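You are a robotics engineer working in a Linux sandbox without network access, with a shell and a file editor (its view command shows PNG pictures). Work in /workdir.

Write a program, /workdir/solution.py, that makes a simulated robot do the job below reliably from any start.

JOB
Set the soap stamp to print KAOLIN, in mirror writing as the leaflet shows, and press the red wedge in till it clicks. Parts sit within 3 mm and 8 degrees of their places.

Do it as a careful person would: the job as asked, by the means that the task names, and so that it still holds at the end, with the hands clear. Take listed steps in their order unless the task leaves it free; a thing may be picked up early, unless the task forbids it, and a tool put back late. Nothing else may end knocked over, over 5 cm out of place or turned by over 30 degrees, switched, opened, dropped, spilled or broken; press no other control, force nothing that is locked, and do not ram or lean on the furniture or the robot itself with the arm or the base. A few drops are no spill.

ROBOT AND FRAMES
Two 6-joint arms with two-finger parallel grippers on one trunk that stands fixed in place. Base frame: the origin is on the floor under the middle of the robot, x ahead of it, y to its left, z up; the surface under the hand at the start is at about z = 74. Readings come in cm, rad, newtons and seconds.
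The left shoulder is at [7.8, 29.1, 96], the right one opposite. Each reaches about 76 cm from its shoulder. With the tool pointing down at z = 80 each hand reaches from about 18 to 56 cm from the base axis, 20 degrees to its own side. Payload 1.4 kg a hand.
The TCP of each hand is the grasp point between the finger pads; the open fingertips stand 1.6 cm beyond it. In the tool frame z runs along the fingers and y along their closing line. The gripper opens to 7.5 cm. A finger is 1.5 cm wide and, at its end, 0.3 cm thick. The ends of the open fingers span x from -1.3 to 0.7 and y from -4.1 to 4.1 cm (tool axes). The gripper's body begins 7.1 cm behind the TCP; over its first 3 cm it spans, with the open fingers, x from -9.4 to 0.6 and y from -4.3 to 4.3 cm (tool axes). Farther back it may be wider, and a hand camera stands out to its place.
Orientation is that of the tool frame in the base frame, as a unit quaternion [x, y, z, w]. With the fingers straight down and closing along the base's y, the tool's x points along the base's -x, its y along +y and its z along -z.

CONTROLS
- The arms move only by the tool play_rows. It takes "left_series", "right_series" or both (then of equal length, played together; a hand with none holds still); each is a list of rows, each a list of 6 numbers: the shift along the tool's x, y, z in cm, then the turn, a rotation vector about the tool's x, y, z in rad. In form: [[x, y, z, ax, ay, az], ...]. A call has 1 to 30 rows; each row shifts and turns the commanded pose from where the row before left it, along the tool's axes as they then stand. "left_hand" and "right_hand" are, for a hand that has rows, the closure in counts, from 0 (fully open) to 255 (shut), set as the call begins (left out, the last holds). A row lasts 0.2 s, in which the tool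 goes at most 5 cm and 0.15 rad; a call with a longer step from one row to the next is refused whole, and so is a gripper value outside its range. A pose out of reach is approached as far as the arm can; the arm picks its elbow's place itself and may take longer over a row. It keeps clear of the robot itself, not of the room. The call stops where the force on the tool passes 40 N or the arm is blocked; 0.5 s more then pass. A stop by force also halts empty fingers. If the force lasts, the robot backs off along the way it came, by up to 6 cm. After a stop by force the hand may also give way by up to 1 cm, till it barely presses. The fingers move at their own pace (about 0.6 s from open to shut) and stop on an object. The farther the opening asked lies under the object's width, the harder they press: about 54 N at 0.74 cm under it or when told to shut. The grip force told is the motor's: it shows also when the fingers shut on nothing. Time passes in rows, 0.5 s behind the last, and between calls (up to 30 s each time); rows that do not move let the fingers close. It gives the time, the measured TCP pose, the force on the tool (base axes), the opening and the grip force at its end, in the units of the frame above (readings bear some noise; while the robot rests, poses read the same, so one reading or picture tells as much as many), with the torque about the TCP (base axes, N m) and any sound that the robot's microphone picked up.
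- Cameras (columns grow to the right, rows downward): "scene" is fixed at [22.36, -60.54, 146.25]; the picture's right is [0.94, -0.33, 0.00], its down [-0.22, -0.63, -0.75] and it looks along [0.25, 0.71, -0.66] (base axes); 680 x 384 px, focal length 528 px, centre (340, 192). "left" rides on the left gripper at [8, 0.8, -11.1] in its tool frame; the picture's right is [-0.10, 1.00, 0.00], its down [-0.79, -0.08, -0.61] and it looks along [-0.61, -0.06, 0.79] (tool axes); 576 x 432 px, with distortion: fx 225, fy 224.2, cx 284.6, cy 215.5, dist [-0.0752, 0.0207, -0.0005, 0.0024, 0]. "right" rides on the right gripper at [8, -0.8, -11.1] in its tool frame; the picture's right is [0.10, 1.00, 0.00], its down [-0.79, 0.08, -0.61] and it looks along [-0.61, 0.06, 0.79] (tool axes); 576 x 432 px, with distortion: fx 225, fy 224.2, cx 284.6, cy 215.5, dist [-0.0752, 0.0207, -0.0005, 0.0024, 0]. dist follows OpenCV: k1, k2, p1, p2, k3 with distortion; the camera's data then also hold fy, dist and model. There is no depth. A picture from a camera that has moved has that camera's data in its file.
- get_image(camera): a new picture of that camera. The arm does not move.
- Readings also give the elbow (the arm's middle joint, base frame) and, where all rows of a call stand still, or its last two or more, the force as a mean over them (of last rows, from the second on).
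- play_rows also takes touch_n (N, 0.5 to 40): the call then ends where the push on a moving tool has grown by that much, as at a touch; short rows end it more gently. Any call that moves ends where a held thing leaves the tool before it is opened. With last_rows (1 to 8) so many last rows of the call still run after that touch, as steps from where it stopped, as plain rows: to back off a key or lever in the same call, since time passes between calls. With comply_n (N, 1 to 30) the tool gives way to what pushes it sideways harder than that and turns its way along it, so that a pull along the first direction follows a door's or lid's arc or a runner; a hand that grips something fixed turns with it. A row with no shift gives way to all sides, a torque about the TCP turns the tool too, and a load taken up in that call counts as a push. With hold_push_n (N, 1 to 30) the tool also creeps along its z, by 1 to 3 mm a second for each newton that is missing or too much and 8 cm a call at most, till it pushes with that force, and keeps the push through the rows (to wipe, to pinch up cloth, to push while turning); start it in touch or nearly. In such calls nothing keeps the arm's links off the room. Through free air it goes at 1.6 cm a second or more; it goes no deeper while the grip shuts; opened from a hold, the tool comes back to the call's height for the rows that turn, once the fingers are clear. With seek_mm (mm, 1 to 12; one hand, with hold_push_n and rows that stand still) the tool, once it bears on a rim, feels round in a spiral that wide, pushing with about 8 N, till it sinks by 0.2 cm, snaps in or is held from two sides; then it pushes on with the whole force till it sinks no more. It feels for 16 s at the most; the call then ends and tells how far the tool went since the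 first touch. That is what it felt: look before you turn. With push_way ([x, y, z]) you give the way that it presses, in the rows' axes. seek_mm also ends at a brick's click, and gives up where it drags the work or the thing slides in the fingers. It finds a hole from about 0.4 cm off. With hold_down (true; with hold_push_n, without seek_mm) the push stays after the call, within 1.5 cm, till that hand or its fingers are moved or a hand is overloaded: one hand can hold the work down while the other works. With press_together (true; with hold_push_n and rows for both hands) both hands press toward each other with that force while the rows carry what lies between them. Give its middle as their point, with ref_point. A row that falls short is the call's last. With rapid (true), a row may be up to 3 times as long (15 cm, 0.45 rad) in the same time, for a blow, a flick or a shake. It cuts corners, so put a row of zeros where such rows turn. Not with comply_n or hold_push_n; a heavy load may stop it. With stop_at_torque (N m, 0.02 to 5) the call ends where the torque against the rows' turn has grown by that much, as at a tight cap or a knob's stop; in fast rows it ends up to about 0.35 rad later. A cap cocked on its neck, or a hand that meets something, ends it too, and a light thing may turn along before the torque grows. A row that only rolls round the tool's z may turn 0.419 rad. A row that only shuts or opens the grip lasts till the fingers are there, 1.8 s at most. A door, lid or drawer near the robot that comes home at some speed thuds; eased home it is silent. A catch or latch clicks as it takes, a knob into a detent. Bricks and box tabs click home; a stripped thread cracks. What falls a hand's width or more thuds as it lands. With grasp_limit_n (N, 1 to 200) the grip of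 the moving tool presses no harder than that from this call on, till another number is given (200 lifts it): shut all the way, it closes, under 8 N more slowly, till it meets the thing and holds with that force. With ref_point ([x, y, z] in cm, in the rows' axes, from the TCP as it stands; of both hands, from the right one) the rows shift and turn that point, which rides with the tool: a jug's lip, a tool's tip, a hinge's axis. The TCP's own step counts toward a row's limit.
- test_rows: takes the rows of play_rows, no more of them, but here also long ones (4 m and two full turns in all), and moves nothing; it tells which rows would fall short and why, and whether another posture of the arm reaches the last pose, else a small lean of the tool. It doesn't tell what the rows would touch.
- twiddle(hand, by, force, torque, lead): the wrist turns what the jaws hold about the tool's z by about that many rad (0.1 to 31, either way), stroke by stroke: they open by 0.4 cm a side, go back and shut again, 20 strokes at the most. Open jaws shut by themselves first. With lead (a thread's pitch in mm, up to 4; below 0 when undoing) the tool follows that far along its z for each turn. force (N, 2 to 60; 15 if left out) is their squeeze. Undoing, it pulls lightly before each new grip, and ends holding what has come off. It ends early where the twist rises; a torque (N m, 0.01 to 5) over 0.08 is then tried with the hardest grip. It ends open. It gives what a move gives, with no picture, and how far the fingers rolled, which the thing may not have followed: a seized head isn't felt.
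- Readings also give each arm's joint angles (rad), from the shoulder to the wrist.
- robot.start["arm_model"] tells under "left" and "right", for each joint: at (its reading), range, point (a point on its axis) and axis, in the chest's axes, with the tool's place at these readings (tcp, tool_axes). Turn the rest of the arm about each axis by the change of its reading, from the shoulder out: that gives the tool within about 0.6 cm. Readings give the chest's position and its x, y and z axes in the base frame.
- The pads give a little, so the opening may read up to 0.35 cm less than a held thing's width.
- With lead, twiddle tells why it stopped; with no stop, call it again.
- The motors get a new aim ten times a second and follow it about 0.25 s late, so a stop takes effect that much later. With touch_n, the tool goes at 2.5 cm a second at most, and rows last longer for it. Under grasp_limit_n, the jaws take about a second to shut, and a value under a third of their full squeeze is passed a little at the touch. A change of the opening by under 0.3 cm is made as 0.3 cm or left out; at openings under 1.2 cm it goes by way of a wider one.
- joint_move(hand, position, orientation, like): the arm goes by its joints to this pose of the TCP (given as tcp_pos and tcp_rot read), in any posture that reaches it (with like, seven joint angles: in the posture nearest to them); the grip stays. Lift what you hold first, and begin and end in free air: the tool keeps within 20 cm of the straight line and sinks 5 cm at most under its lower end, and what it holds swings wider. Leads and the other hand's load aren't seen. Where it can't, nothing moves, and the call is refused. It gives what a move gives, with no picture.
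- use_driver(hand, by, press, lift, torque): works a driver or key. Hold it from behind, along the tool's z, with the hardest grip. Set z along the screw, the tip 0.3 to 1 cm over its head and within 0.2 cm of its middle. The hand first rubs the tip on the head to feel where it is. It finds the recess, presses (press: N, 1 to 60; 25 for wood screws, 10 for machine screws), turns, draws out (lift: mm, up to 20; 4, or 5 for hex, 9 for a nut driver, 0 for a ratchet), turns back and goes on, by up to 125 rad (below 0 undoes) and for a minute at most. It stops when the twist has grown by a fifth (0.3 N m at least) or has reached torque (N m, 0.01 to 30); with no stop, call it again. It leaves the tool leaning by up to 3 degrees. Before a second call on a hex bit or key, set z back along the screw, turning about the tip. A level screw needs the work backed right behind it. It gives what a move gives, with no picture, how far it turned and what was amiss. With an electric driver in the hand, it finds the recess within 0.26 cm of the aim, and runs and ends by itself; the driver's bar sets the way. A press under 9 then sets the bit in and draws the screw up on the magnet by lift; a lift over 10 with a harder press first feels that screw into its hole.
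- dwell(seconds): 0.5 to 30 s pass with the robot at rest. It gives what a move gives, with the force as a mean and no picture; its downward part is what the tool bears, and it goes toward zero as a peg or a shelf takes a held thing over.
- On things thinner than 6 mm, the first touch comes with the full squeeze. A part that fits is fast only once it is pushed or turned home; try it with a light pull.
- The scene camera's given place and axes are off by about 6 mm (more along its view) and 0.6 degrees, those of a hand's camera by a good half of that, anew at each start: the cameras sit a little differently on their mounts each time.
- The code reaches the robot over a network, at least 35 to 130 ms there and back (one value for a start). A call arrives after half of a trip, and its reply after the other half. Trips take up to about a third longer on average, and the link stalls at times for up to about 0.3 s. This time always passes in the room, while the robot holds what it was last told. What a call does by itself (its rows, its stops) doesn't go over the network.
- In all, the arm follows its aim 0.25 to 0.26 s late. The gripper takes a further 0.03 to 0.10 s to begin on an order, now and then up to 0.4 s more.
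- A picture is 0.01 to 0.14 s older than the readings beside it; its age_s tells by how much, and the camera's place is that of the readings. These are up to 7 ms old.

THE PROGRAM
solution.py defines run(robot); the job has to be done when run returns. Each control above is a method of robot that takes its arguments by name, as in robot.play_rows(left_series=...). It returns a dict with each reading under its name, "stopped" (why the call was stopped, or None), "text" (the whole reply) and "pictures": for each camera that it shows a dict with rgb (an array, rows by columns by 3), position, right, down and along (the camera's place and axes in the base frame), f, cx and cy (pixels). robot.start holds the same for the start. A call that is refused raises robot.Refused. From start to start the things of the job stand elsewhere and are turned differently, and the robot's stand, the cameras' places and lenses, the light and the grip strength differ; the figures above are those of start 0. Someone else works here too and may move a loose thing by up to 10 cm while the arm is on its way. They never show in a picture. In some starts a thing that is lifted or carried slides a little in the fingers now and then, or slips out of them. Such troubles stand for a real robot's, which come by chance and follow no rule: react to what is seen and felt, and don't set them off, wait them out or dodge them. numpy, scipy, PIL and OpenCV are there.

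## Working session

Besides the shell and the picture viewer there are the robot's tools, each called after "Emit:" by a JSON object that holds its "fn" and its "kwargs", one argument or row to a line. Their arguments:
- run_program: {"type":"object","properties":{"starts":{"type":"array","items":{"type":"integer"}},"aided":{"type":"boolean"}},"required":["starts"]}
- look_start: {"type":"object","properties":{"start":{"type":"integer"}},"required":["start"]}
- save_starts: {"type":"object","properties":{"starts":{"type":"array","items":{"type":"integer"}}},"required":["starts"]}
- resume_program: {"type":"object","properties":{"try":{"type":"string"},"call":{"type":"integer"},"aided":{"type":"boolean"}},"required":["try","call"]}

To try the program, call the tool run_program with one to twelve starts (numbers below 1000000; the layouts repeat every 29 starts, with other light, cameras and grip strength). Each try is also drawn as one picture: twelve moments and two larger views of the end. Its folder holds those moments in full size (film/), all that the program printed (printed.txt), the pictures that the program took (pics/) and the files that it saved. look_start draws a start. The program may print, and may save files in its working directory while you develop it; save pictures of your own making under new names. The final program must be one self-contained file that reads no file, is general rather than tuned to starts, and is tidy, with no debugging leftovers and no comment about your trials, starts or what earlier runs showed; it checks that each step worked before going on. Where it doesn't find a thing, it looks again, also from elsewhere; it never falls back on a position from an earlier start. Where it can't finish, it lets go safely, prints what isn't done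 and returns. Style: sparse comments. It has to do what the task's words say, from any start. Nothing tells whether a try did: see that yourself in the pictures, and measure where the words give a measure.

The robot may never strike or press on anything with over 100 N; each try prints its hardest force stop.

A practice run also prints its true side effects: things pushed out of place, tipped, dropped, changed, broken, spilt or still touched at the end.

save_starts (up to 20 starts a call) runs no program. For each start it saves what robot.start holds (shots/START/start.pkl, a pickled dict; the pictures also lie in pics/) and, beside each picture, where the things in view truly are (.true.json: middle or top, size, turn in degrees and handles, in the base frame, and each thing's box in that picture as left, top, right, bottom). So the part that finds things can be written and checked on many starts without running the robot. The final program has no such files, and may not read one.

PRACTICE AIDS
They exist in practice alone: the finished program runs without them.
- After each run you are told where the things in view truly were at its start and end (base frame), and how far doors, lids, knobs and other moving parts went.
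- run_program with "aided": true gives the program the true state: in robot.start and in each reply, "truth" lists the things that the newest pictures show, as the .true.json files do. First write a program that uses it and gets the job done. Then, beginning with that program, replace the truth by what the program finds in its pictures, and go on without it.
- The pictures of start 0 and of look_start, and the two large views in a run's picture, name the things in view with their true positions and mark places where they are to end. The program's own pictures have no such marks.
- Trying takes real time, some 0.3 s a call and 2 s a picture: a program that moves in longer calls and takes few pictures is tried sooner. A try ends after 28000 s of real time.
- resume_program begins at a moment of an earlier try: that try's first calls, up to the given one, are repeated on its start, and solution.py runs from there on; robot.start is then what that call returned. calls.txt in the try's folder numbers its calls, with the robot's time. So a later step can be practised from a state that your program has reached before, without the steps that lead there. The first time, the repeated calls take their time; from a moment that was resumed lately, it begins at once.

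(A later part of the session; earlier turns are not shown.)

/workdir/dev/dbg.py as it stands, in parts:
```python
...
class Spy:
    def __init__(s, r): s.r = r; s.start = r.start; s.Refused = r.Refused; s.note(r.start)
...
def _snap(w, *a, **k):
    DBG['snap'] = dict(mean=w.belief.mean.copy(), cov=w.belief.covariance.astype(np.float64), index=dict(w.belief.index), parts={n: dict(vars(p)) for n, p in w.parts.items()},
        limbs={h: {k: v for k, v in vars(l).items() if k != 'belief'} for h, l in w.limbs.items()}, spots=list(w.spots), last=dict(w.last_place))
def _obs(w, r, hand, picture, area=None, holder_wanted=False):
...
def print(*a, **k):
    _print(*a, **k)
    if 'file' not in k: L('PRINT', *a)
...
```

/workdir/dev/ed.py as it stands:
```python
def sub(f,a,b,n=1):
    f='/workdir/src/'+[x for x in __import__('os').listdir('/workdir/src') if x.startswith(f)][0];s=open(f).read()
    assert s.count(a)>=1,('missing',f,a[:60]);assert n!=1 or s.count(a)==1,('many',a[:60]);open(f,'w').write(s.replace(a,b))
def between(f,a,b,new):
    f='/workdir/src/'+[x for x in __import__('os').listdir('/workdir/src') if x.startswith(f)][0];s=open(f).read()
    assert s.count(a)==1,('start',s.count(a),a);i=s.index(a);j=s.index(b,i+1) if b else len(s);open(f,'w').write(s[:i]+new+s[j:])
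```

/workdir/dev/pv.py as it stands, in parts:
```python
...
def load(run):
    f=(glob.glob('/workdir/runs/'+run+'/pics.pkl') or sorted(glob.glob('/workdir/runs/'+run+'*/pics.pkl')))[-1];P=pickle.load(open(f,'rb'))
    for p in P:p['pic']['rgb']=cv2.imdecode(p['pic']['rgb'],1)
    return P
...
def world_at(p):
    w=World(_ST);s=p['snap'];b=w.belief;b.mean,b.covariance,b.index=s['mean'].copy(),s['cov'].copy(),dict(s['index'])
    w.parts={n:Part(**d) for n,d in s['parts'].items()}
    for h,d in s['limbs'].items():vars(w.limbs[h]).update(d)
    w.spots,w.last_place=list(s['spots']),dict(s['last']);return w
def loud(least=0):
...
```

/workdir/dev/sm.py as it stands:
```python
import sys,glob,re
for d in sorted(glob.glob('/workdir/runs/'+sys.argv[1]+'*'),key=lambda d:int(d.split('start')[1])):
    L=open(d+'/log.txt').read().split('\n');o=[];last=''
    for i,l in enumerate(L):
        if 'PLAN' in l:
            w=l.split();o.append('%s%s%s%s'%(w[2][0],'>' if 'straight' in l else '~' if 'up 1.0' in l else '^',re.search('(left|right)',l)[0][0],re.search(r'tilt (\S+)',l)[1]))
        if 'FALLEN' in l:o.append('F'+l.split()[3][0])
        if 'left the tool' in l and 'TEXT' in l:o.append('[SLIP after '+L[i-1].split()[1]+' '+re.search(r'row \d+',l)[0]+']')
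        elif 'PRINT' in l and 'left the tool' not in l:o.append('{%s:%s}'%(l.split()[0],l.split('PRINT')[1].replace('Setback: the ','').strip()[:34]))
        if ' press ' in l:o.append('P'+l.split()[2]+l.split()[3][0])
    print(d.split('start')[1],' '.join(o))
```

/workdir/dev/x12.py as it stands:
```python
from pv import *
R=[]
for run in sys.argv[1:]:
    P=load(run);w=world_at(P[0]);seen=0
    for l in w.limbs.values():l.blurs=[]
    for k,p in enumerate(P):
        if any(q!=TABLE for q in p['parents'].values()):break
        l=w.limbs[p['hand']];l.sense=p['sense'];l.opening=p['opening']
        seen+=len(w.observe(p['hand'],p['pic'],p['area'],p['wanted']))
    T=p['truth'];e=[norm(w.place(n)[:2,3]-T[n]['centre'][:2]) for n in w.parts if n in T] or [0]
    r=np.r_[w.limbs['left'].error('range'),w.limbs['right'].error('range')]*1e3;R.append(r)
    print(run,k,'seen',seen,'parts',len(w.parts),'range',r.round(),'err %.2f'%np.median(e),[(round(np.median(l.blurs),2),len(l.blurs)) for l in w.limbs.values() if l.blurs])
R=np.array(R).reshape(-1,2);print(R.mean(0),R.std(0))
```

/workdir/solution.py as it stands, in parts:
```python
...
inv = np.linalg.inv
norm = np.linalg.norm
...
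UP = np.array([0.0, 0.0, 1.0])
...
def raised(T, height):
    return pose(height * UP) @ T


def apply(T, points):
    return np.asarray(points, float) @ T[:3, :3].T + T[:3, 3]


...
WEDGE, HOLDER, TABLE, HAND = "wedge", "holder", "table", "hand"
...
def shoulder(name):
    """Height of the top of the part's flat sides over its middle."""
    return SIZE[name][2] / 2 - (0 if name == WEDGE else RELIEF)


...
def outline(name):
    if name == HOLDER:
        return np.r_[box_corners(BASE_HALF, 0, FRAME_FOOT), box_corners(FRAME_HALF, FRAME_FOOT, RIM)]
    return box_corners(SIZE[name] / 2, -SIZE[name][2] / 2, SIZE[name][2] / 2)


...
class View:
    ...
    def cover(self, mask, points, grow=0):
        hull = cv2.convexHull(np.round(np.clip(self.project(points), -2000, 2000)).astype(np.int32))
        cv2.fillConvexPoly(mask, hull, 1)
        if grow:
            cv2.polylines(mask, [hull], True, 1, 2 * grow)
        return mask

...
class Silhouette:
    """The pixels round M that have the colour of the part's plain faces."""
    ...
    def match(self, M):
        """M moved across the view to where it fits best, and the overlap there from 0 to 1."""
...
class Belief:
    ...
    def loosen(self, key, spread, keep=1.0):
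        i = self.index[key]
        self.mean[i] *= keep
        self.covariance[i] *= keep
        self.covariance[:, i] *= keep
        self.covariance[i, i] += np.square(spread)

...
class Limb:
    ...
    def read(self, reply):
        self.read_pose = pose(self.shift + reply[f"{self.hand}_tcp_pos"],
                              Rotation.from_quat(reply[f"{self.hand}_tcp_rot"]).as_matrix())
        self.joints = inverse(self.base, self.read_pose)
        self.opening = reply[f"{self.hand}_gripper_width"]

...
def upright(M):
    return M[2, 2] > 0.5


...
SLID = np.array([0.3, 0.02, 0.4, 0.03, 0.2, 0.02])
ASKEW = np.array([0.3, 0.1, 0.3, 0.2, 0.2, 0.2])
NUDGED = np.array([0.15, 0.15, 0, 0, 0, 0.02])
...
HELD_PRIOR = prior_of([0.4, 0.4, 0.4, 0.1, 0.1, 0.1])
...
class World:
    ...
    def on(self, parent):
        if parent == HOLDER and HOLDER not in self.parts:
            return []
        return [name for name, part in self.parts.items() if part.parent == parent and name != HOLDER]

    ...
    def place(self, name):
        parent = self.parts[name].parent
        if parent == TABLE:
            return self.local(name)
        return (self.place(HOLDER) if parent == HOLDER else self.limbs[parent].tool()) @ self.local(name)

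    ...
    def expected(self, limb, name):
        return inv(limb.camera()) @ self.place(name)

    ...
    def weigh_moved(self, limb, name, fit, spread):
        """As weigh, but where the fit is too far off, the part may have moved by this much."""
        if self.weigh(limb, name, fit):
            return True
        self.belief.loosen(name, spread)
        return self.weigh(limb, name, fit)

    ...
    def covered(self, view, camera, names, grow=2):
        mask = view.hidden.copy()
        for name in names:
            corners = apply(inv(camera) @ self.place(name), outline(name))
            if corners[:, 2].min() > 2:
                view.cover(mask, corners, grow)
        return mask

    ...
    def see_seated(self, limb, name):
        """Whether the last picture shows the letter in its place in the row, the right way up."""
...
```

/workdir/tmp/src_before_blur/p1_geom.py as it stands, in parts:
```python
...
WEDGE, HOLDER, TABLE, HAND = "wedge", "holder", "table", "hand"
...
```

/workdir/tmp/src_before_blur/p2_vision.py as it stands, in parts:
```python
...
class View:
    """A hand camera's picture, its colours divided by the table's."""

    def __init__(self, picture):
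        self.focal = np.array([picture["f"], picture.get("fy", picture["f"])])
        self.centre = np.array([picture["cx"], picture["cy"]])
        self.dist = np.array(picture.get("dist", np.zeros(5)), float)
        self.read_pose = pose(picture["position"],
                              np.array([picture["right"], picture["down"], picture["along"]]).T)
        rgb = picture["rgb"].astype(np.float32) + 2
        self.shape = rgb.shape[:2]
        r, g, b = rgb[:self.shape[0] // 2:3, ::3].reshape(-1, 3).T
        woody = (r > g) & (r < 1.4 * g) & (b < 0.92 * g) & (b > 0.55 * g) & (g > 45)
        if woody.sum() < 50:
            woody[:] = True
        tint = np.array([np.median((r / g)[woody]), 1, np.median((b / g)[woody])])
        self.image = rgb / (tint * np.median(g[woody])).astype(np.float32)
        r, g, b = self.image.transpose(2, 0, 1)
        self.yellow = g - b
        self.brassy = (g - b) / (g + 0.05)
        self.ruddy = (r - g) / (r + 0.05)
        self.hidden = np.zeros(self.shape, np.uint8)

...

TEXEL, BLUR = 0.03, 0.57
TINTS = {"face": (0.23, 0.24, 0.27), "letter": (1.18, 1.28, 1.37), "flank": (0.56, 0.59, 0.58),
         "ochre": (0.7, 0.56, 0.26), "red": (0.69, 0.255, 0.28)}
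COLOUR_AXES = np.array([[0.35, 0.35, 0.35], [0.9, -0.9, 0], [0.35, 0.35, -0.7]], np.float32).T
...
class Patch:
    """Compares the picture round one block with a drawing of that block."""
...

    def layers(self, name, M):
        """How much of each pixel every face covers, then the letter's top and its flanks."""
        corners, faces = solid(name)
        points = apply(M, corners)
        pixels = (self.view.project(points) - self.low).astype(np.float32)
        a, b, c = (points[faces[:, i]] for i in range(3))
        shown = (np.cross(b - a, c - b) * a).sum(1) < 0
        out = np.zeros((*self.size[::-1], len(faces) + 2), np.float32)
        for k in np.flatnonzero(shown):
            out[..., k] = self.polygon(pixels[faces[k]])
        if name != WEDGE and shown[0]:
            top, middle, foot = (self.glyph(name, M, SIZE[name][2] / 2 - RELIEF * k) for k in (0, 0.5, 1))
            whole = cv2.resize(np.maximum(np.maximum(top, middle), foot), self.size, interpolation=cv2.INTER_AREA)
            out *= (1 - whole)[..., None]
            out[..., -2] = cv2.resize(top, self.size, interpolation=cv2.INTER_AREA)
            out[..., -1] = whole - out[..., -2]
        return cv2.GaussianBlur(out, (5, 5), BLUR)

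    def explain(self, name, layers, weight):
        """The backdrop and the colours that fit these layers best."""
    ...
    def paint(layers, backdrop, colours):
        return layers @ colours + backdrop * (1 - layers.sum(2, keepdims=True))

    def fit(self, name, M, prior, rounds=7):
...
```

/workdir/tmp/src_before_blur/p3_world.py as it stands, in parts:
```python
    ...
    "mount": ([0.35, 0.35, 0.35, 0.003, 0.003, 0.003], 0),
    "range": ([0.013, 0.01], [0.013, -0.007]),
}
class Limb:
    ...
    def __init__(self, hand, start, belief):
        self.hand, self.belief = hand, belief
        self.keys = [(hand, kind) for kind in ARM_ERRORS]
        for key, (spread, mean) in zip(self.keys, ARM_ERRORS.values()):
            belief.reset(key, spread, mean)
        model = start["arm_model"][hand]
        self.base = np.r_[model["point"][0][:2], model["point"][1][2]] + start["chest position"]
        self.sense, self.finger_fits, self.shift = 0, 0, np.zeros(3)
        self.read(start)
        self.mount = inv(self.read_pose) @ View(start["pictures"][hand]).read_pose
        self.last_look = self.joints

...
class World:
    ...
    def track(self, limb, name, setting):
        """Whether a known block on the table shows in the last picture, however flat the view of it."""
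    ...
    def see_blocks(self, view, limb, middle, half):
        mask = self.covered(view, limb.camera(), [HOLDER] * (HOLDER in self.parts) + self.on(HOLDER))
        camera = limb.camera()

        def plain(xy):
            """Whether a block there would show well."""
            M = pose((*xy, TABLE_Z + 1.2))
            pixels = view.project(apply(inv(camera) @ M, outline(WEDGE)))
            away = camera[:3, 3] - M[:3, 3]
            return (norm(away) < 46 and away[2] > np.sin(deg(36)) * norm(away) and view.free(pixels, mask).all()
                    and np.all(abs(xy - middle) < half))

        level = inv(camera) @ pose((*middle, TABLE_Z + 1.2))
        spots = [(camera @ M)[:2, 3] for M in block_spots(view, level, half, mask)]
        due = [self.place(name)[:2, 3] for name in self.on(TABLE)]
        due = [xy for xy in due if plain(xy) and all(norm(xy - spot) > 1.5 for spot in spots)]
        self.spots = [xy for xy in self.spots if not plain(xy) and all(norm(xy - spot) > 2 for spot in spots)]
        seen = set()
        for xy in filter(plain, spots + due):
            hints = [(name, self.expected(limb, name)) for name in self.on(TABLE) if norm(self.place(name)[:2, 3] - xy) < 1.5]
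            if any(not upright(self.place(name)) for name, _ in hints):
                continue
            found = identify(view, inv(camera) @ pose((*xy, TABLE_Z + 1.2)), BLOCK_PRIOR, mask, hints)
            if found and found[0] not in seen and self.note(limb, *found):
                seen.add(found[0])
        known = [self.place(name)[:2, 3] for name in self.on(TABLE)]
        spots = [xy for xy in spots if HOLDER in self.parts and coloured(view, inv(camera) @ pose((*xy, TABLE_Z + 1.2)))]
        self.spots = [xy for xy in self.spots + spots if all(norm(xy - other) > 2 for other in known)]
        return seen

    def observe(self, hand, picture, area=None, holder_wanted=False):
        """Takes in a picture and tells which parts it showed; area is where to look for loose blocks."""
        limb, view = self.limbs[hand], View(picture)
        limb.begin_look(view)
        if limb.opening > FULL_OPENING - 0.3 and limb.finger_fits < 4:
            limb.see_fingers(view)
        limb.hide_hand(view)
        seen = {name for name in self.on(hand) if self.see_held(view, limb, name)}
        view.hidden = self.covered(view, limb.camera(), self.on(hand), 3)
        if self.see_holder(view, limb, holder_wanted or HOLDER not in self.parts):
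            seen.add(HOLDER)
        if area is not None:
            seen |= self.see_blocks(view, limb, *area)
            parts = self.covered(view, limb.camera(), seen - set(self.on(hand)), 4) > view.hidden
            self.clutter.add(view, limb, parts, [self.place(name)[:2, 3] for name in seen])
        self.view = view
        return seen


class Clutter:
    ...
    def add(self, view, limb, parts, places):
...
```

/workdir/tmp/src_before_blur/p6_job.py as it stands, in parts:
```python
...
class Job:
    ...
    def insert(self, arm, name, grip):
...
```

```bash
cd /workdir && cat > tmp/e.py <<'E'
import sys;sys.path.insert(0,'dev')
from ed import *
sub('p2','''    def __init__(self, picture):
        self.focal''','''    def __init__(self, picture, blur=0.6):
        self.blur = blur
        self.focal''')
sub('p2','TEXEL, BLUR = 0.03, 0.57\n','TEXEL, BLURS, COLOUR_BLUR = 0.03, np.arange(0.35, 1, 0.05), 0.8\nLUMA = np.float32([0.299, 0.587, 0.114])\n')
sub('p2','''    def layers(self, name, M):
''','''    def layers(self, name, M, blur=None):
''')
sub('p2','return cv2.GaussianBlur(out, (5, 5), BLUR)','return cv2.GaussianBlur(out, (7, 7), blur or self.view.blur)')
sub('p2','''        return layers @ colours + backdrop * (1 - layers.sum(2, keepdims=True))
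''','''        image = layers @ colours + backdrop * (1 - layers.sum(2, keepdims=True))
        grey = (image @ LUMA)[..., None]
        return grey + cv2.GaussianBlur(image - grey, (5, 5), COLOUR_BLUR)

    def best_blur(self, name, M):
        def total(blur):
            layers = self.layers(name, M, blur)
            error = (self.image - self.paint(layers, *self.explain(name, layers, self.open)[:2])) @ COLOUR_AXES
            return (self.open * np.log1p((error ** 2).sum(2) / 0.1 ** 2)).sum()

        return min(BLURS, key=total)
''')
sub('p3','''        self.sense, self.finger_fits, self.shift = 0, 0, np.zeros(3)
''','''        self.sense, self.finger_fits, self.shift, self.blurs = 0, 0, np.zeros(3), [0.6]
''')
sub('p3','''                seen.add(found[0])
''','''                seen.add(found[0])
                if len(limb.blurs) < 30:
                    name, fit = found
                    limb.blurs.append(Patch(view, name, fit.pose, 7, mask).best_blur(name, fit.pose))
''')
sub('p3','''        limb, view = self.limbs[hand], View(picture)
''','''        limb = self.limbs[hand]
        view = View(picture, np.median(limb.blurs))
''')
E
python3 tmp/e.py; sed -i 's/l.blurs=\[\]/l.blurs=[.6]/' dev/x12.py; sed -i "s/limbs={h: {k: v for k, v in vars(l).items() if k != 'belief'}/limbs={h: {k: (list(v) if k == 'blurs' else v) for k, v in vars(l).items() if k != 'belief'}/" dev/dbg.py
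export OMP_NUM_THREADS=1 OPENBLAS_NUM_THREADS=1; python3 dev/x12.py 036_start48 033_start12 033_start11 033_start16 033_start27 033_start19 > tmp/o1 & OMP_NUM_THREADS=1 python3 dev/x12.py 029_start13 029_start14 029_start3 029_start6 029_start7 029_start8 > tmp/o2; wait; cat tmp/o1 tmp/o2
```

```text
036_start48 21 seen 73 parts 10 range [-6.  3.  2.  2.] err 0.21 [(np.float64(0.7), 30), (np.float64(0.8), 14)]
033_start12 16 seen 46 parts 10 range [-5. -8. -4. -7.] err 0.47 [(np.float64(0.35), 30), (np.float64(0.5), 8)]
033_start11 12 seen 57 parts 10 range [-0. -6.  5. -2.] err 0.14 [(np.float64(0.6), 19), (np.float64(0.6), 29)]
033_start16 13 seen 39 parts 10 range [ -2. -14.  13.  -8.] err 1.19 [(np.float64(0.6), 24), (np.float64(0.55), 11)]
033_start27 13 seen 46 parts 10 range [ 2. -6.  6. -2.] err 0.26 [(np.float64(0.35), 24), (np.float64(0.8), 14)]
033_start19 24 seen 72 parts 10 range [-9. -4. -0. -3.] err 0.41 [(np.float64(0.7), 30), (np.float64(0.7), 13)]
[ 0.087 -4.604] [5.837 4.505]
029_start13 12 seen 45 parts 10 range [  2. -12.   1.  -6.] err 0.20 [(np.float64(0.75), 21), (np.float64(0.6), 23)]
029_start14 12 seen 51 parts 10 range [-3. -7.  8. -3.] err 0.48 [(np.float64(0.45), 24), (np.float64(0.45), 23)]
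029_start3 15 seen 48 parts 10 range [ 5. -5.  7. -3.] err 0.50 [(np.float64(0.5), 28), (np.float64(0.57), 10)]
029_start6 12 seen 52 parts 10 range [ 0. -4.  5. -3.] err 1.14 [(np.float64(0.35), 29), (np.float64(0.55), 13)]
029_start7 12 seen 54 parts 10 range [ 5. -9.  5. -2.] err 0.39 [(np.float64(0.5), 30), (np.float64(0.6), 17)]
029_start8 12 seen 41 parts 10 range [ -1.  -5.   1. -10.] err 0.94 [(np.float64(0.35), 18), (np.float64(0.45), 17)]
[ 2.89  -5.785] [3.124 3.032]
```

```bash
cd /workdir && sed -i 's/"range": (\[0.013, 0.01\], \[0.013, -0.007\])/"range": ([0.009, 0.007], [0, -0.005])/' src/p3_world.py && grep -n '"range": ' src/p3_world.py && python3 dev/sm.py 036 && grep -n -B6 "isn't where" runs/036_start48/log.txt | cut -c1-150
```

```text
64:    "range": ([0.009, 0.007], [0, -0.005]),
48 N>l10 {113:N has moved} N>l20 {125:N isn't where it was} N>l10 I>l10 L>l20 O>l10 A>l10 K>l10 w~l44 {405:wedge isn't where it was} FT w~l38 {465:wedge isn't where it was} FT w~l44 {522:wedge has slid in the fingers} w>r-0 {554:wedge isn't where it was} FT w>r10 P17T {661:Done: the stamp reads KAOLIN in mi} {667:calls 295 pics 81 time 666.7 cpu 4}
31-  113 PLAN N call 46 straight left tilt 20 merit 7.5 at [41.78 14.61] q [-0.4   0.59  1.97  0.25  0.06  0.23]
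32-  121   approach [-0.17  0.03 -0.07] bias [ -1   0 -11   0  -7   0]
33-  121   pic 15 l NO  
34-  125   approach [0.1  0.12 0.07] bias [-3  0 -9 -2 -7 -2]
35-  125   pic 16 l   
36-  125   track N False N:0.07! N:0.07!
37:  125 PRINT Setback: the N isn't where it was
--
176-  397   pic 53 l h h:0.00 
177-  397   seated K True [-0.03 -0.01] TRUE [ 0.04 -0.07  0.  ] yaw 1 tilt 0
178-  397 PLAN wedge call 184 stage [ 40. -12.] up 1.0>1.0 left tilt 44 merit 11.3 at [51.68 -9.41] q [-0.61  1.2   0.94  0.42  0.52  0.69]
179-  405   approach [0.55 0.43 0.43] bias [ 3 -8  0  1  1  0]
180-  405   pic 54 l h h:0.00 
181-  405   track wedge False w:0.10! w:0.10!
182:  405 PRINT Setback: the wedge isn't where it was
--
197-  459   approach [0.04 0.02 0.17] bias [-1 -4 -5  1  1  0]
198-  459   pic 59 l h h:0.00 
199-  459   track wedge True 
200-  465   approach [ 0.08 -0.    0.06] bias [ -1 -12  14 -10  -1  -1]
201-  465   pic 60 l h h:0.00 
202-  465   track wedge False w:0.07! w:0.07!
203:  465 PRINT Setback: the wedge isn't where it was
--
234-  535   line [ 0.   0.  -1.7] err [ 0.02 -0.07  0.28] F [0.1, -0.5, 2.9]
235-  538   line [0. 0. 5.] err [ 0.09 -0.12 -0.12] F [-0.5, -0.1, -0.7]
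236-  538 PLAN wedge call 240 straight right tilt -0 merit 7.5 at [ 43.05 -12.09] q [ 0.54  0.86  1.47  0.8   0.   -0.86]
237-  554   approach [-0.03 -0.11 -0.1 ] bias [ -3  -1 -10  10  -5  -6]
238-  554   pic 69 r  w:0.06! w:0.06! w:0.06! 
239-  554   track wedge False w:0.08! w:0.08!
240:  554 PRINT Setback: the wedge isn't where it was
```

```bash
cd /workdir && cat > tmp/b.py <<'E'
import sys;sys.path.insert(0,'dev')
from pv import *
P=load('036_start48');loud(10)
for k,n,s in [(16,'N',HAND),(54,WEDGE,HAND),(60,WEDGE,HAND),(69,WEDGE,TABLE)]:
    p=P[k];w=world_at(p);w.limbs['left'].blurs=[.7];w.limbs['right'].blurs=[.85]
    print(k,w.observe(p['hand'],p['pic'],p['area'],p['wanted']),w.track(w.limbs[p['hand']],n,s))
E
python3 tmp/b.py; python3 dev/pv.py 036_start48 '[15,16,54,60]'
```

```text
    ['N'] chi 24 [ 0.197 -0.048  0.076 -0.028 -0.099  0.032] sd [0.21  0.084 0.219 0.022 0.022 0.02 ]
16 set() True
    ['wedge'] chi 20 [ 0.167  0.38   0.352 -0.036 -0.009  0.074] sd [0.192 0.259 0.18  0.023 0.023 0.021]
54 {'holder'} True
    ['wedge'] chi 11 [ 0.205  0.31   0.253 -0.06   0.015  0.016] sd [0.171 0.25  0.132 0.023 0.023 0.023]
60 {'holder'} True
69 {'wedge'} True
```

View /workdir/tmp/a.png

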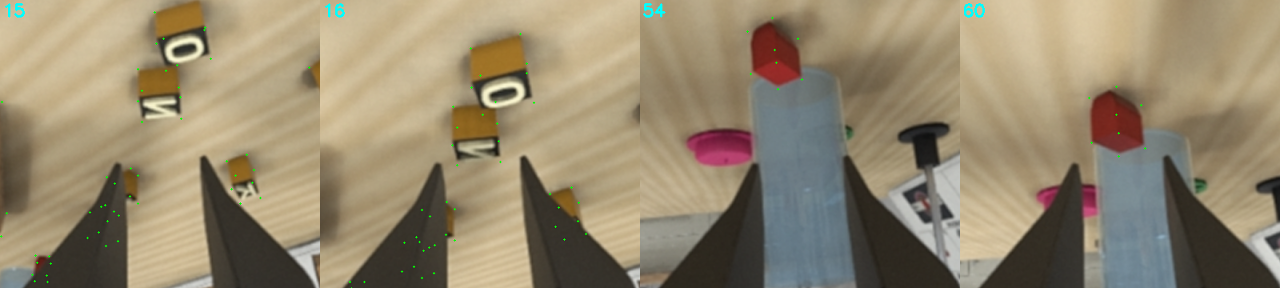

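```bash
cd /workdir && sed -n 210,236p runs/036_start48/log.txt | cut -c1-170; python3 dev/pv.py 036_start48 '[65,66,67,68]'
```

```text
  482   pic 62 l hw h:0.00 
  482  inspect [ 51.82 -10.05] (19, 1.7, 6.0)
  488   approach [ 0.1   0.06 -0.04] bias [ -1 -16  18 -15  -7   1]
  488   pic 63 l hw h:0.00 
  488  inspect [ 51.82 -10.05] (19, -1.7, 6.0)
  496   approach [0.04 0.08 0.04] bias [ -1 -11  10 -10  -3  -1]
  496   pic 64 l hw h:0.00 
  496   FALLEN wedge True [51.78 -9.93 75.05] z [0. 0. 1.] x [ 0.81  0.58 -0.  ] TRUE [51.9, -9.9, 75.0] -144.0 0
  496 PLAN wedge call 221 stage [ 43. -12.] up 1.0>1.0 left tilt 44 merit 12.4 at [51.55 -9.32] q [-0.64  1.12  1.13  0.23  0.38  0.46]
  505   approach [ 0.08  0.09 -0.03] bias [ -2 -12  10 -10  -1  -4]
  505   pic 65 l h h:0.00 
  505   track wedge True 
  509   approach [-0.14 -0.05  0.12] bias [-1 -6  0 -1 -1 -1]
  509   pic 66 l h h:0.00 
  509   track wedge True 
  511   line [ 0.  0. -2.] err [ 0.1  -0.12  0.17] F [-3.3, 1.6, 2.6]
  513   squeeze 1.31 22.0
  516   line [0. 0. 5.] err [-0.09  0.07 -0.53] F [-0.8, 1.1, -1.3]
  522   approach [-0.15  0.06 -0.29] bias [  0 -10   1  -6  -3  -1]
  522   pic 67 l hw w:0.05 h:0.00  grip [-0.08  0.02 -0.87] rel [-16.11   2.51   2.11] [  0.  -0. -71.] TRUE [-16.6    2.32   1.95] yaw -70 tilt 1
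  522 PRINT Setback: the wedge has slid in the fingers
  528   approach [ 0.09 -0.04  0.12] bias [ -1 -10   6  -9  -3   2]
  528   pic 68 l hw w:0.06 h:0.00  grip [-0.1   0.07 -0.74] rel [-16.61   2.28   2.42] [  0.   0. -41.] TRUE [-16.95   1.95   2.25] yaw -40 tilt 1
  533   approach [-0.25  0.24 -0.2 ] bias [ -1  -9   0 -11  -5   1]
  535   line [ 0.   0.  -1.7] err [ 0.02 -0.07  0.28] F [0.1, -0.5, 2.9]
  538   line [0. 0. 5.] err [ 0.09 -0.12 -0.12] F [-0.5, -0.1, -0.7]
  538 PLAN wedge call 240 straight right tilt -0 merit 7.5 at [ 43.05 -12.09] q [ 0.54  0.86  1.47  0.8   0.   -0.86]
```

View /workdir/tmp/a.png

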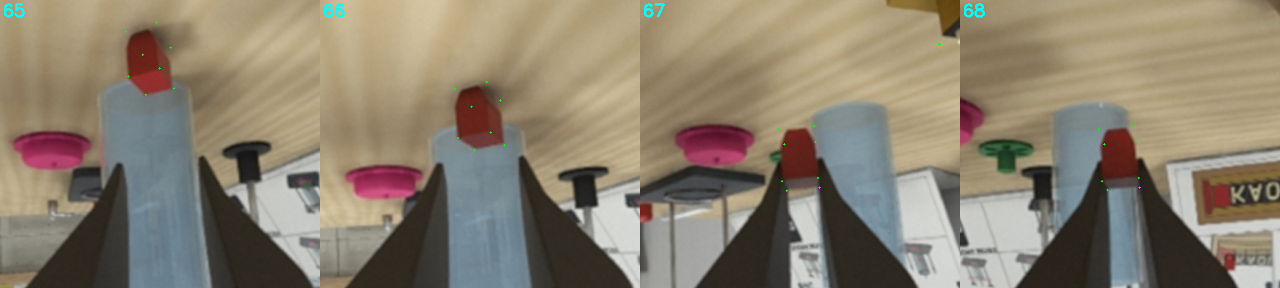

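```bash
cd /workdir && cat > tmp/e.py <<'E'
import sys;sys.path.insert(0,'dev')
from ed import *
between('p3','    def see_held(','    def see_seated(','''    def in_front(self, limb, name, others):
        return [other for other in others if norm(apply(self.expected(limb, other), shoulder(other) * UP))
                < norm(self.expected(limb, name)[:3, 3]) and other != name]

    def see_held(self, view, limb, name):
        self.belief.loosen(name, SLID / 10)
        mask = np.zeros_like(view.hidden)
        for other in self.in_front(limb, name, self.on(HOLDER)):
            view.cover(mask, apply(self.expected(limb, other), outline(other)), 3)
        patch = Patch(view, name, self.expected(limb, name), 16, mask, HAND)
        for sunk in (0, 0.4, 0.8):
            fit = patch.fit(name, inv(limb.camera()) @ raised(self.place(name), -sunk), HELD_PRIOR, 10)
            if fit.cost < 0.22:
                return (self.weigh_moved(limb, name, fit, SLID)
                        or (fit.cost < 0.13 and self.weigh_moved(limb, name, fit, ASKEW)))
        return False

    def track(self, limb, name, setting):
        """Whether a known block on the table shows in the last picture, however flat the view of it."""
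        if name not in self.parts:
            return False
        view, camera = self.view, limb.camera()
        mask = self.covered(view, camera, self.in_front(limb, name, self.on(TABLE)))
        patch = Patch(view, name, self.expected(limb, name), 12, mask, setting)
        guesses = [inv(camera) @ raised(self.place(name), height) for height in (0, -0.35, 0.35)]
        fit = min((patch.fit(name, guess, HELD_PRIOR, 10) for guess in guesses), key=lambda fit: fit.cost)
        if fit.cost < 0.25 and self.weigh_moved(limb, name, fit, NUDGED):
            return True
        if upright(self.place(name)):
            return False
        guess, overlap = Silhouette(view, name, guesses[0], mask).match(guesses[0])
        fit = Patch(view, name, guess, 12, mask, setting).fit(name, guess, HELD_PRIOR, 10)
        return overlap > 0.6 and fit.cost < 0.2 and self.weigh_moved(limb, name, fit, 5 * NUDGED)

''')
E
python3 tmp/e.py; python3 tmp/b.py; cat dev/mk.sh; dev/mk.sh dev/dbg.py; python3 -c "import ast;ast.parse(open('solution.py').read())"
```

```text
16 set() True
    ['wedge'] chi 20 [ 0.167  0.38   0.352 -0.036 -0.009  0.074] sd [0.192 0.259 0.18  0.023 0.023 0.021]
54 {'holder'} True
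    ['wedge'] chi 11 [ 0.205  0.31   0.253 -0.06   0.015  0.016] sd [0.171 0.25  0.132 0.023 0.023 0.023]
60 {'holder'} True
69 {'wedge'} True
#!/bin/bash
# usage: mk.sh extra-files...   builds solution.py from src + extras
cd /workdir; cat src/p*.py "$@" > solution.py
```

Emit:
{"fn": "run_program", "kwargs": {
  "starts": [58],
  "aided": true
}}

```text
start 58: the program ran to its end; ended at 490 s after 218 calls; force stops 0; side effects: none; picture: runs/037_start58/film.png
truly, at the start (base frame, cm): stamp holder middle [28.2, 5.8, 75.8], turned -178.0 degrees; letter n block middle [47.7, 13.7, 75.2], turned -176.0 degrees; letter i block middle [42.6, -1.1, 75.2], turned 41.0 degrees; letter l block middle [48.8, -2.5, 75.2], turned -149.0 degrees; letter o block middle [61.5, 3.4, 75.2], turned -46.0 degrees; letter a block middle [48.0, 24.4, 75.2], turned 64.0 degrees; letter k block middle [38.5, -9.2, 75.2], turned -153.0 degrees; lock wedge middle [49.0, -11.6, 75.0], turned -163.0 degrees; letter t block middle [43.3, 15.0, 75.2], turned -90.0 degrees; battery pack middle [47.3, 33.0, 76.2], turned -90.0 degrees; mould tube middle [53.3, -26.0, 80.0], turned -90.0 degrees; letter e block middle [49.8, -8.0, 75.2], turned -90.0 degrees; silicone end plug middle [47.8, -35.0, 75.0], turned -90.0 degrees; kaolin dose jar middle [56.3, 31.5, 76.7], turned -90.0 degrees; clamp knob middle [47.3, 40.5, 75.0], turned -90.0 degrees; stand post middle [47.3, 47.5, 82.8], turned -90.0 degrees
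truly, at the end (base frame, cm): stamp holder middle [28.2, 5.8, 75.8], turned -178.0 degrees; letter n block middle [32.3, 5.9, 77.9], turned -178.0 degrees; letter i block middle [31.1, 5.9, 77.9], turned 2.0 degrees; letter l block middle [29.9, 5.9, 77.9], turned -178.0 degrees; letter o block middle [28.5, 5.8, 77.9], turned 2.0 degrees; letter a block middle [27.1, 5.7, 77.9], turned -178.0 degrees; letter k block middle [25.6, 5.7, 77.9], turned -178.0 degrees; stand post middle [47.3, 47.5, 82.8], turned -90.0 degrees; clamp knob middle [47.3, 40.5, 75.0], turned -90.0 degrees; battery pack middle [47.3, 33.0, 76.2], turned -90.0 degrees; silicone end plug middle [47.8, -35.0, 75.0], turned -90.0 degrees; mould tube middle [53.3, -26.0, 80.0], turned -90.0 degrees; column mould base middle [54.8, -50.0, 82.5], turned -90.0 degrees; holder arm middle [55.3, 43.3, 74.7], turned 180.0 degrees; kaolin dose jar middle [56.3, 31.5, 76.7], turned -90.0 degrees; flower screen middle [56.8, -35.0, 75.1], turned -90.0 degrees
Done: the stamp reads KAOLIN in mirror writing, and the wedge has clicked.
calls 218 pics 57 time 489.9 cpu 28
```

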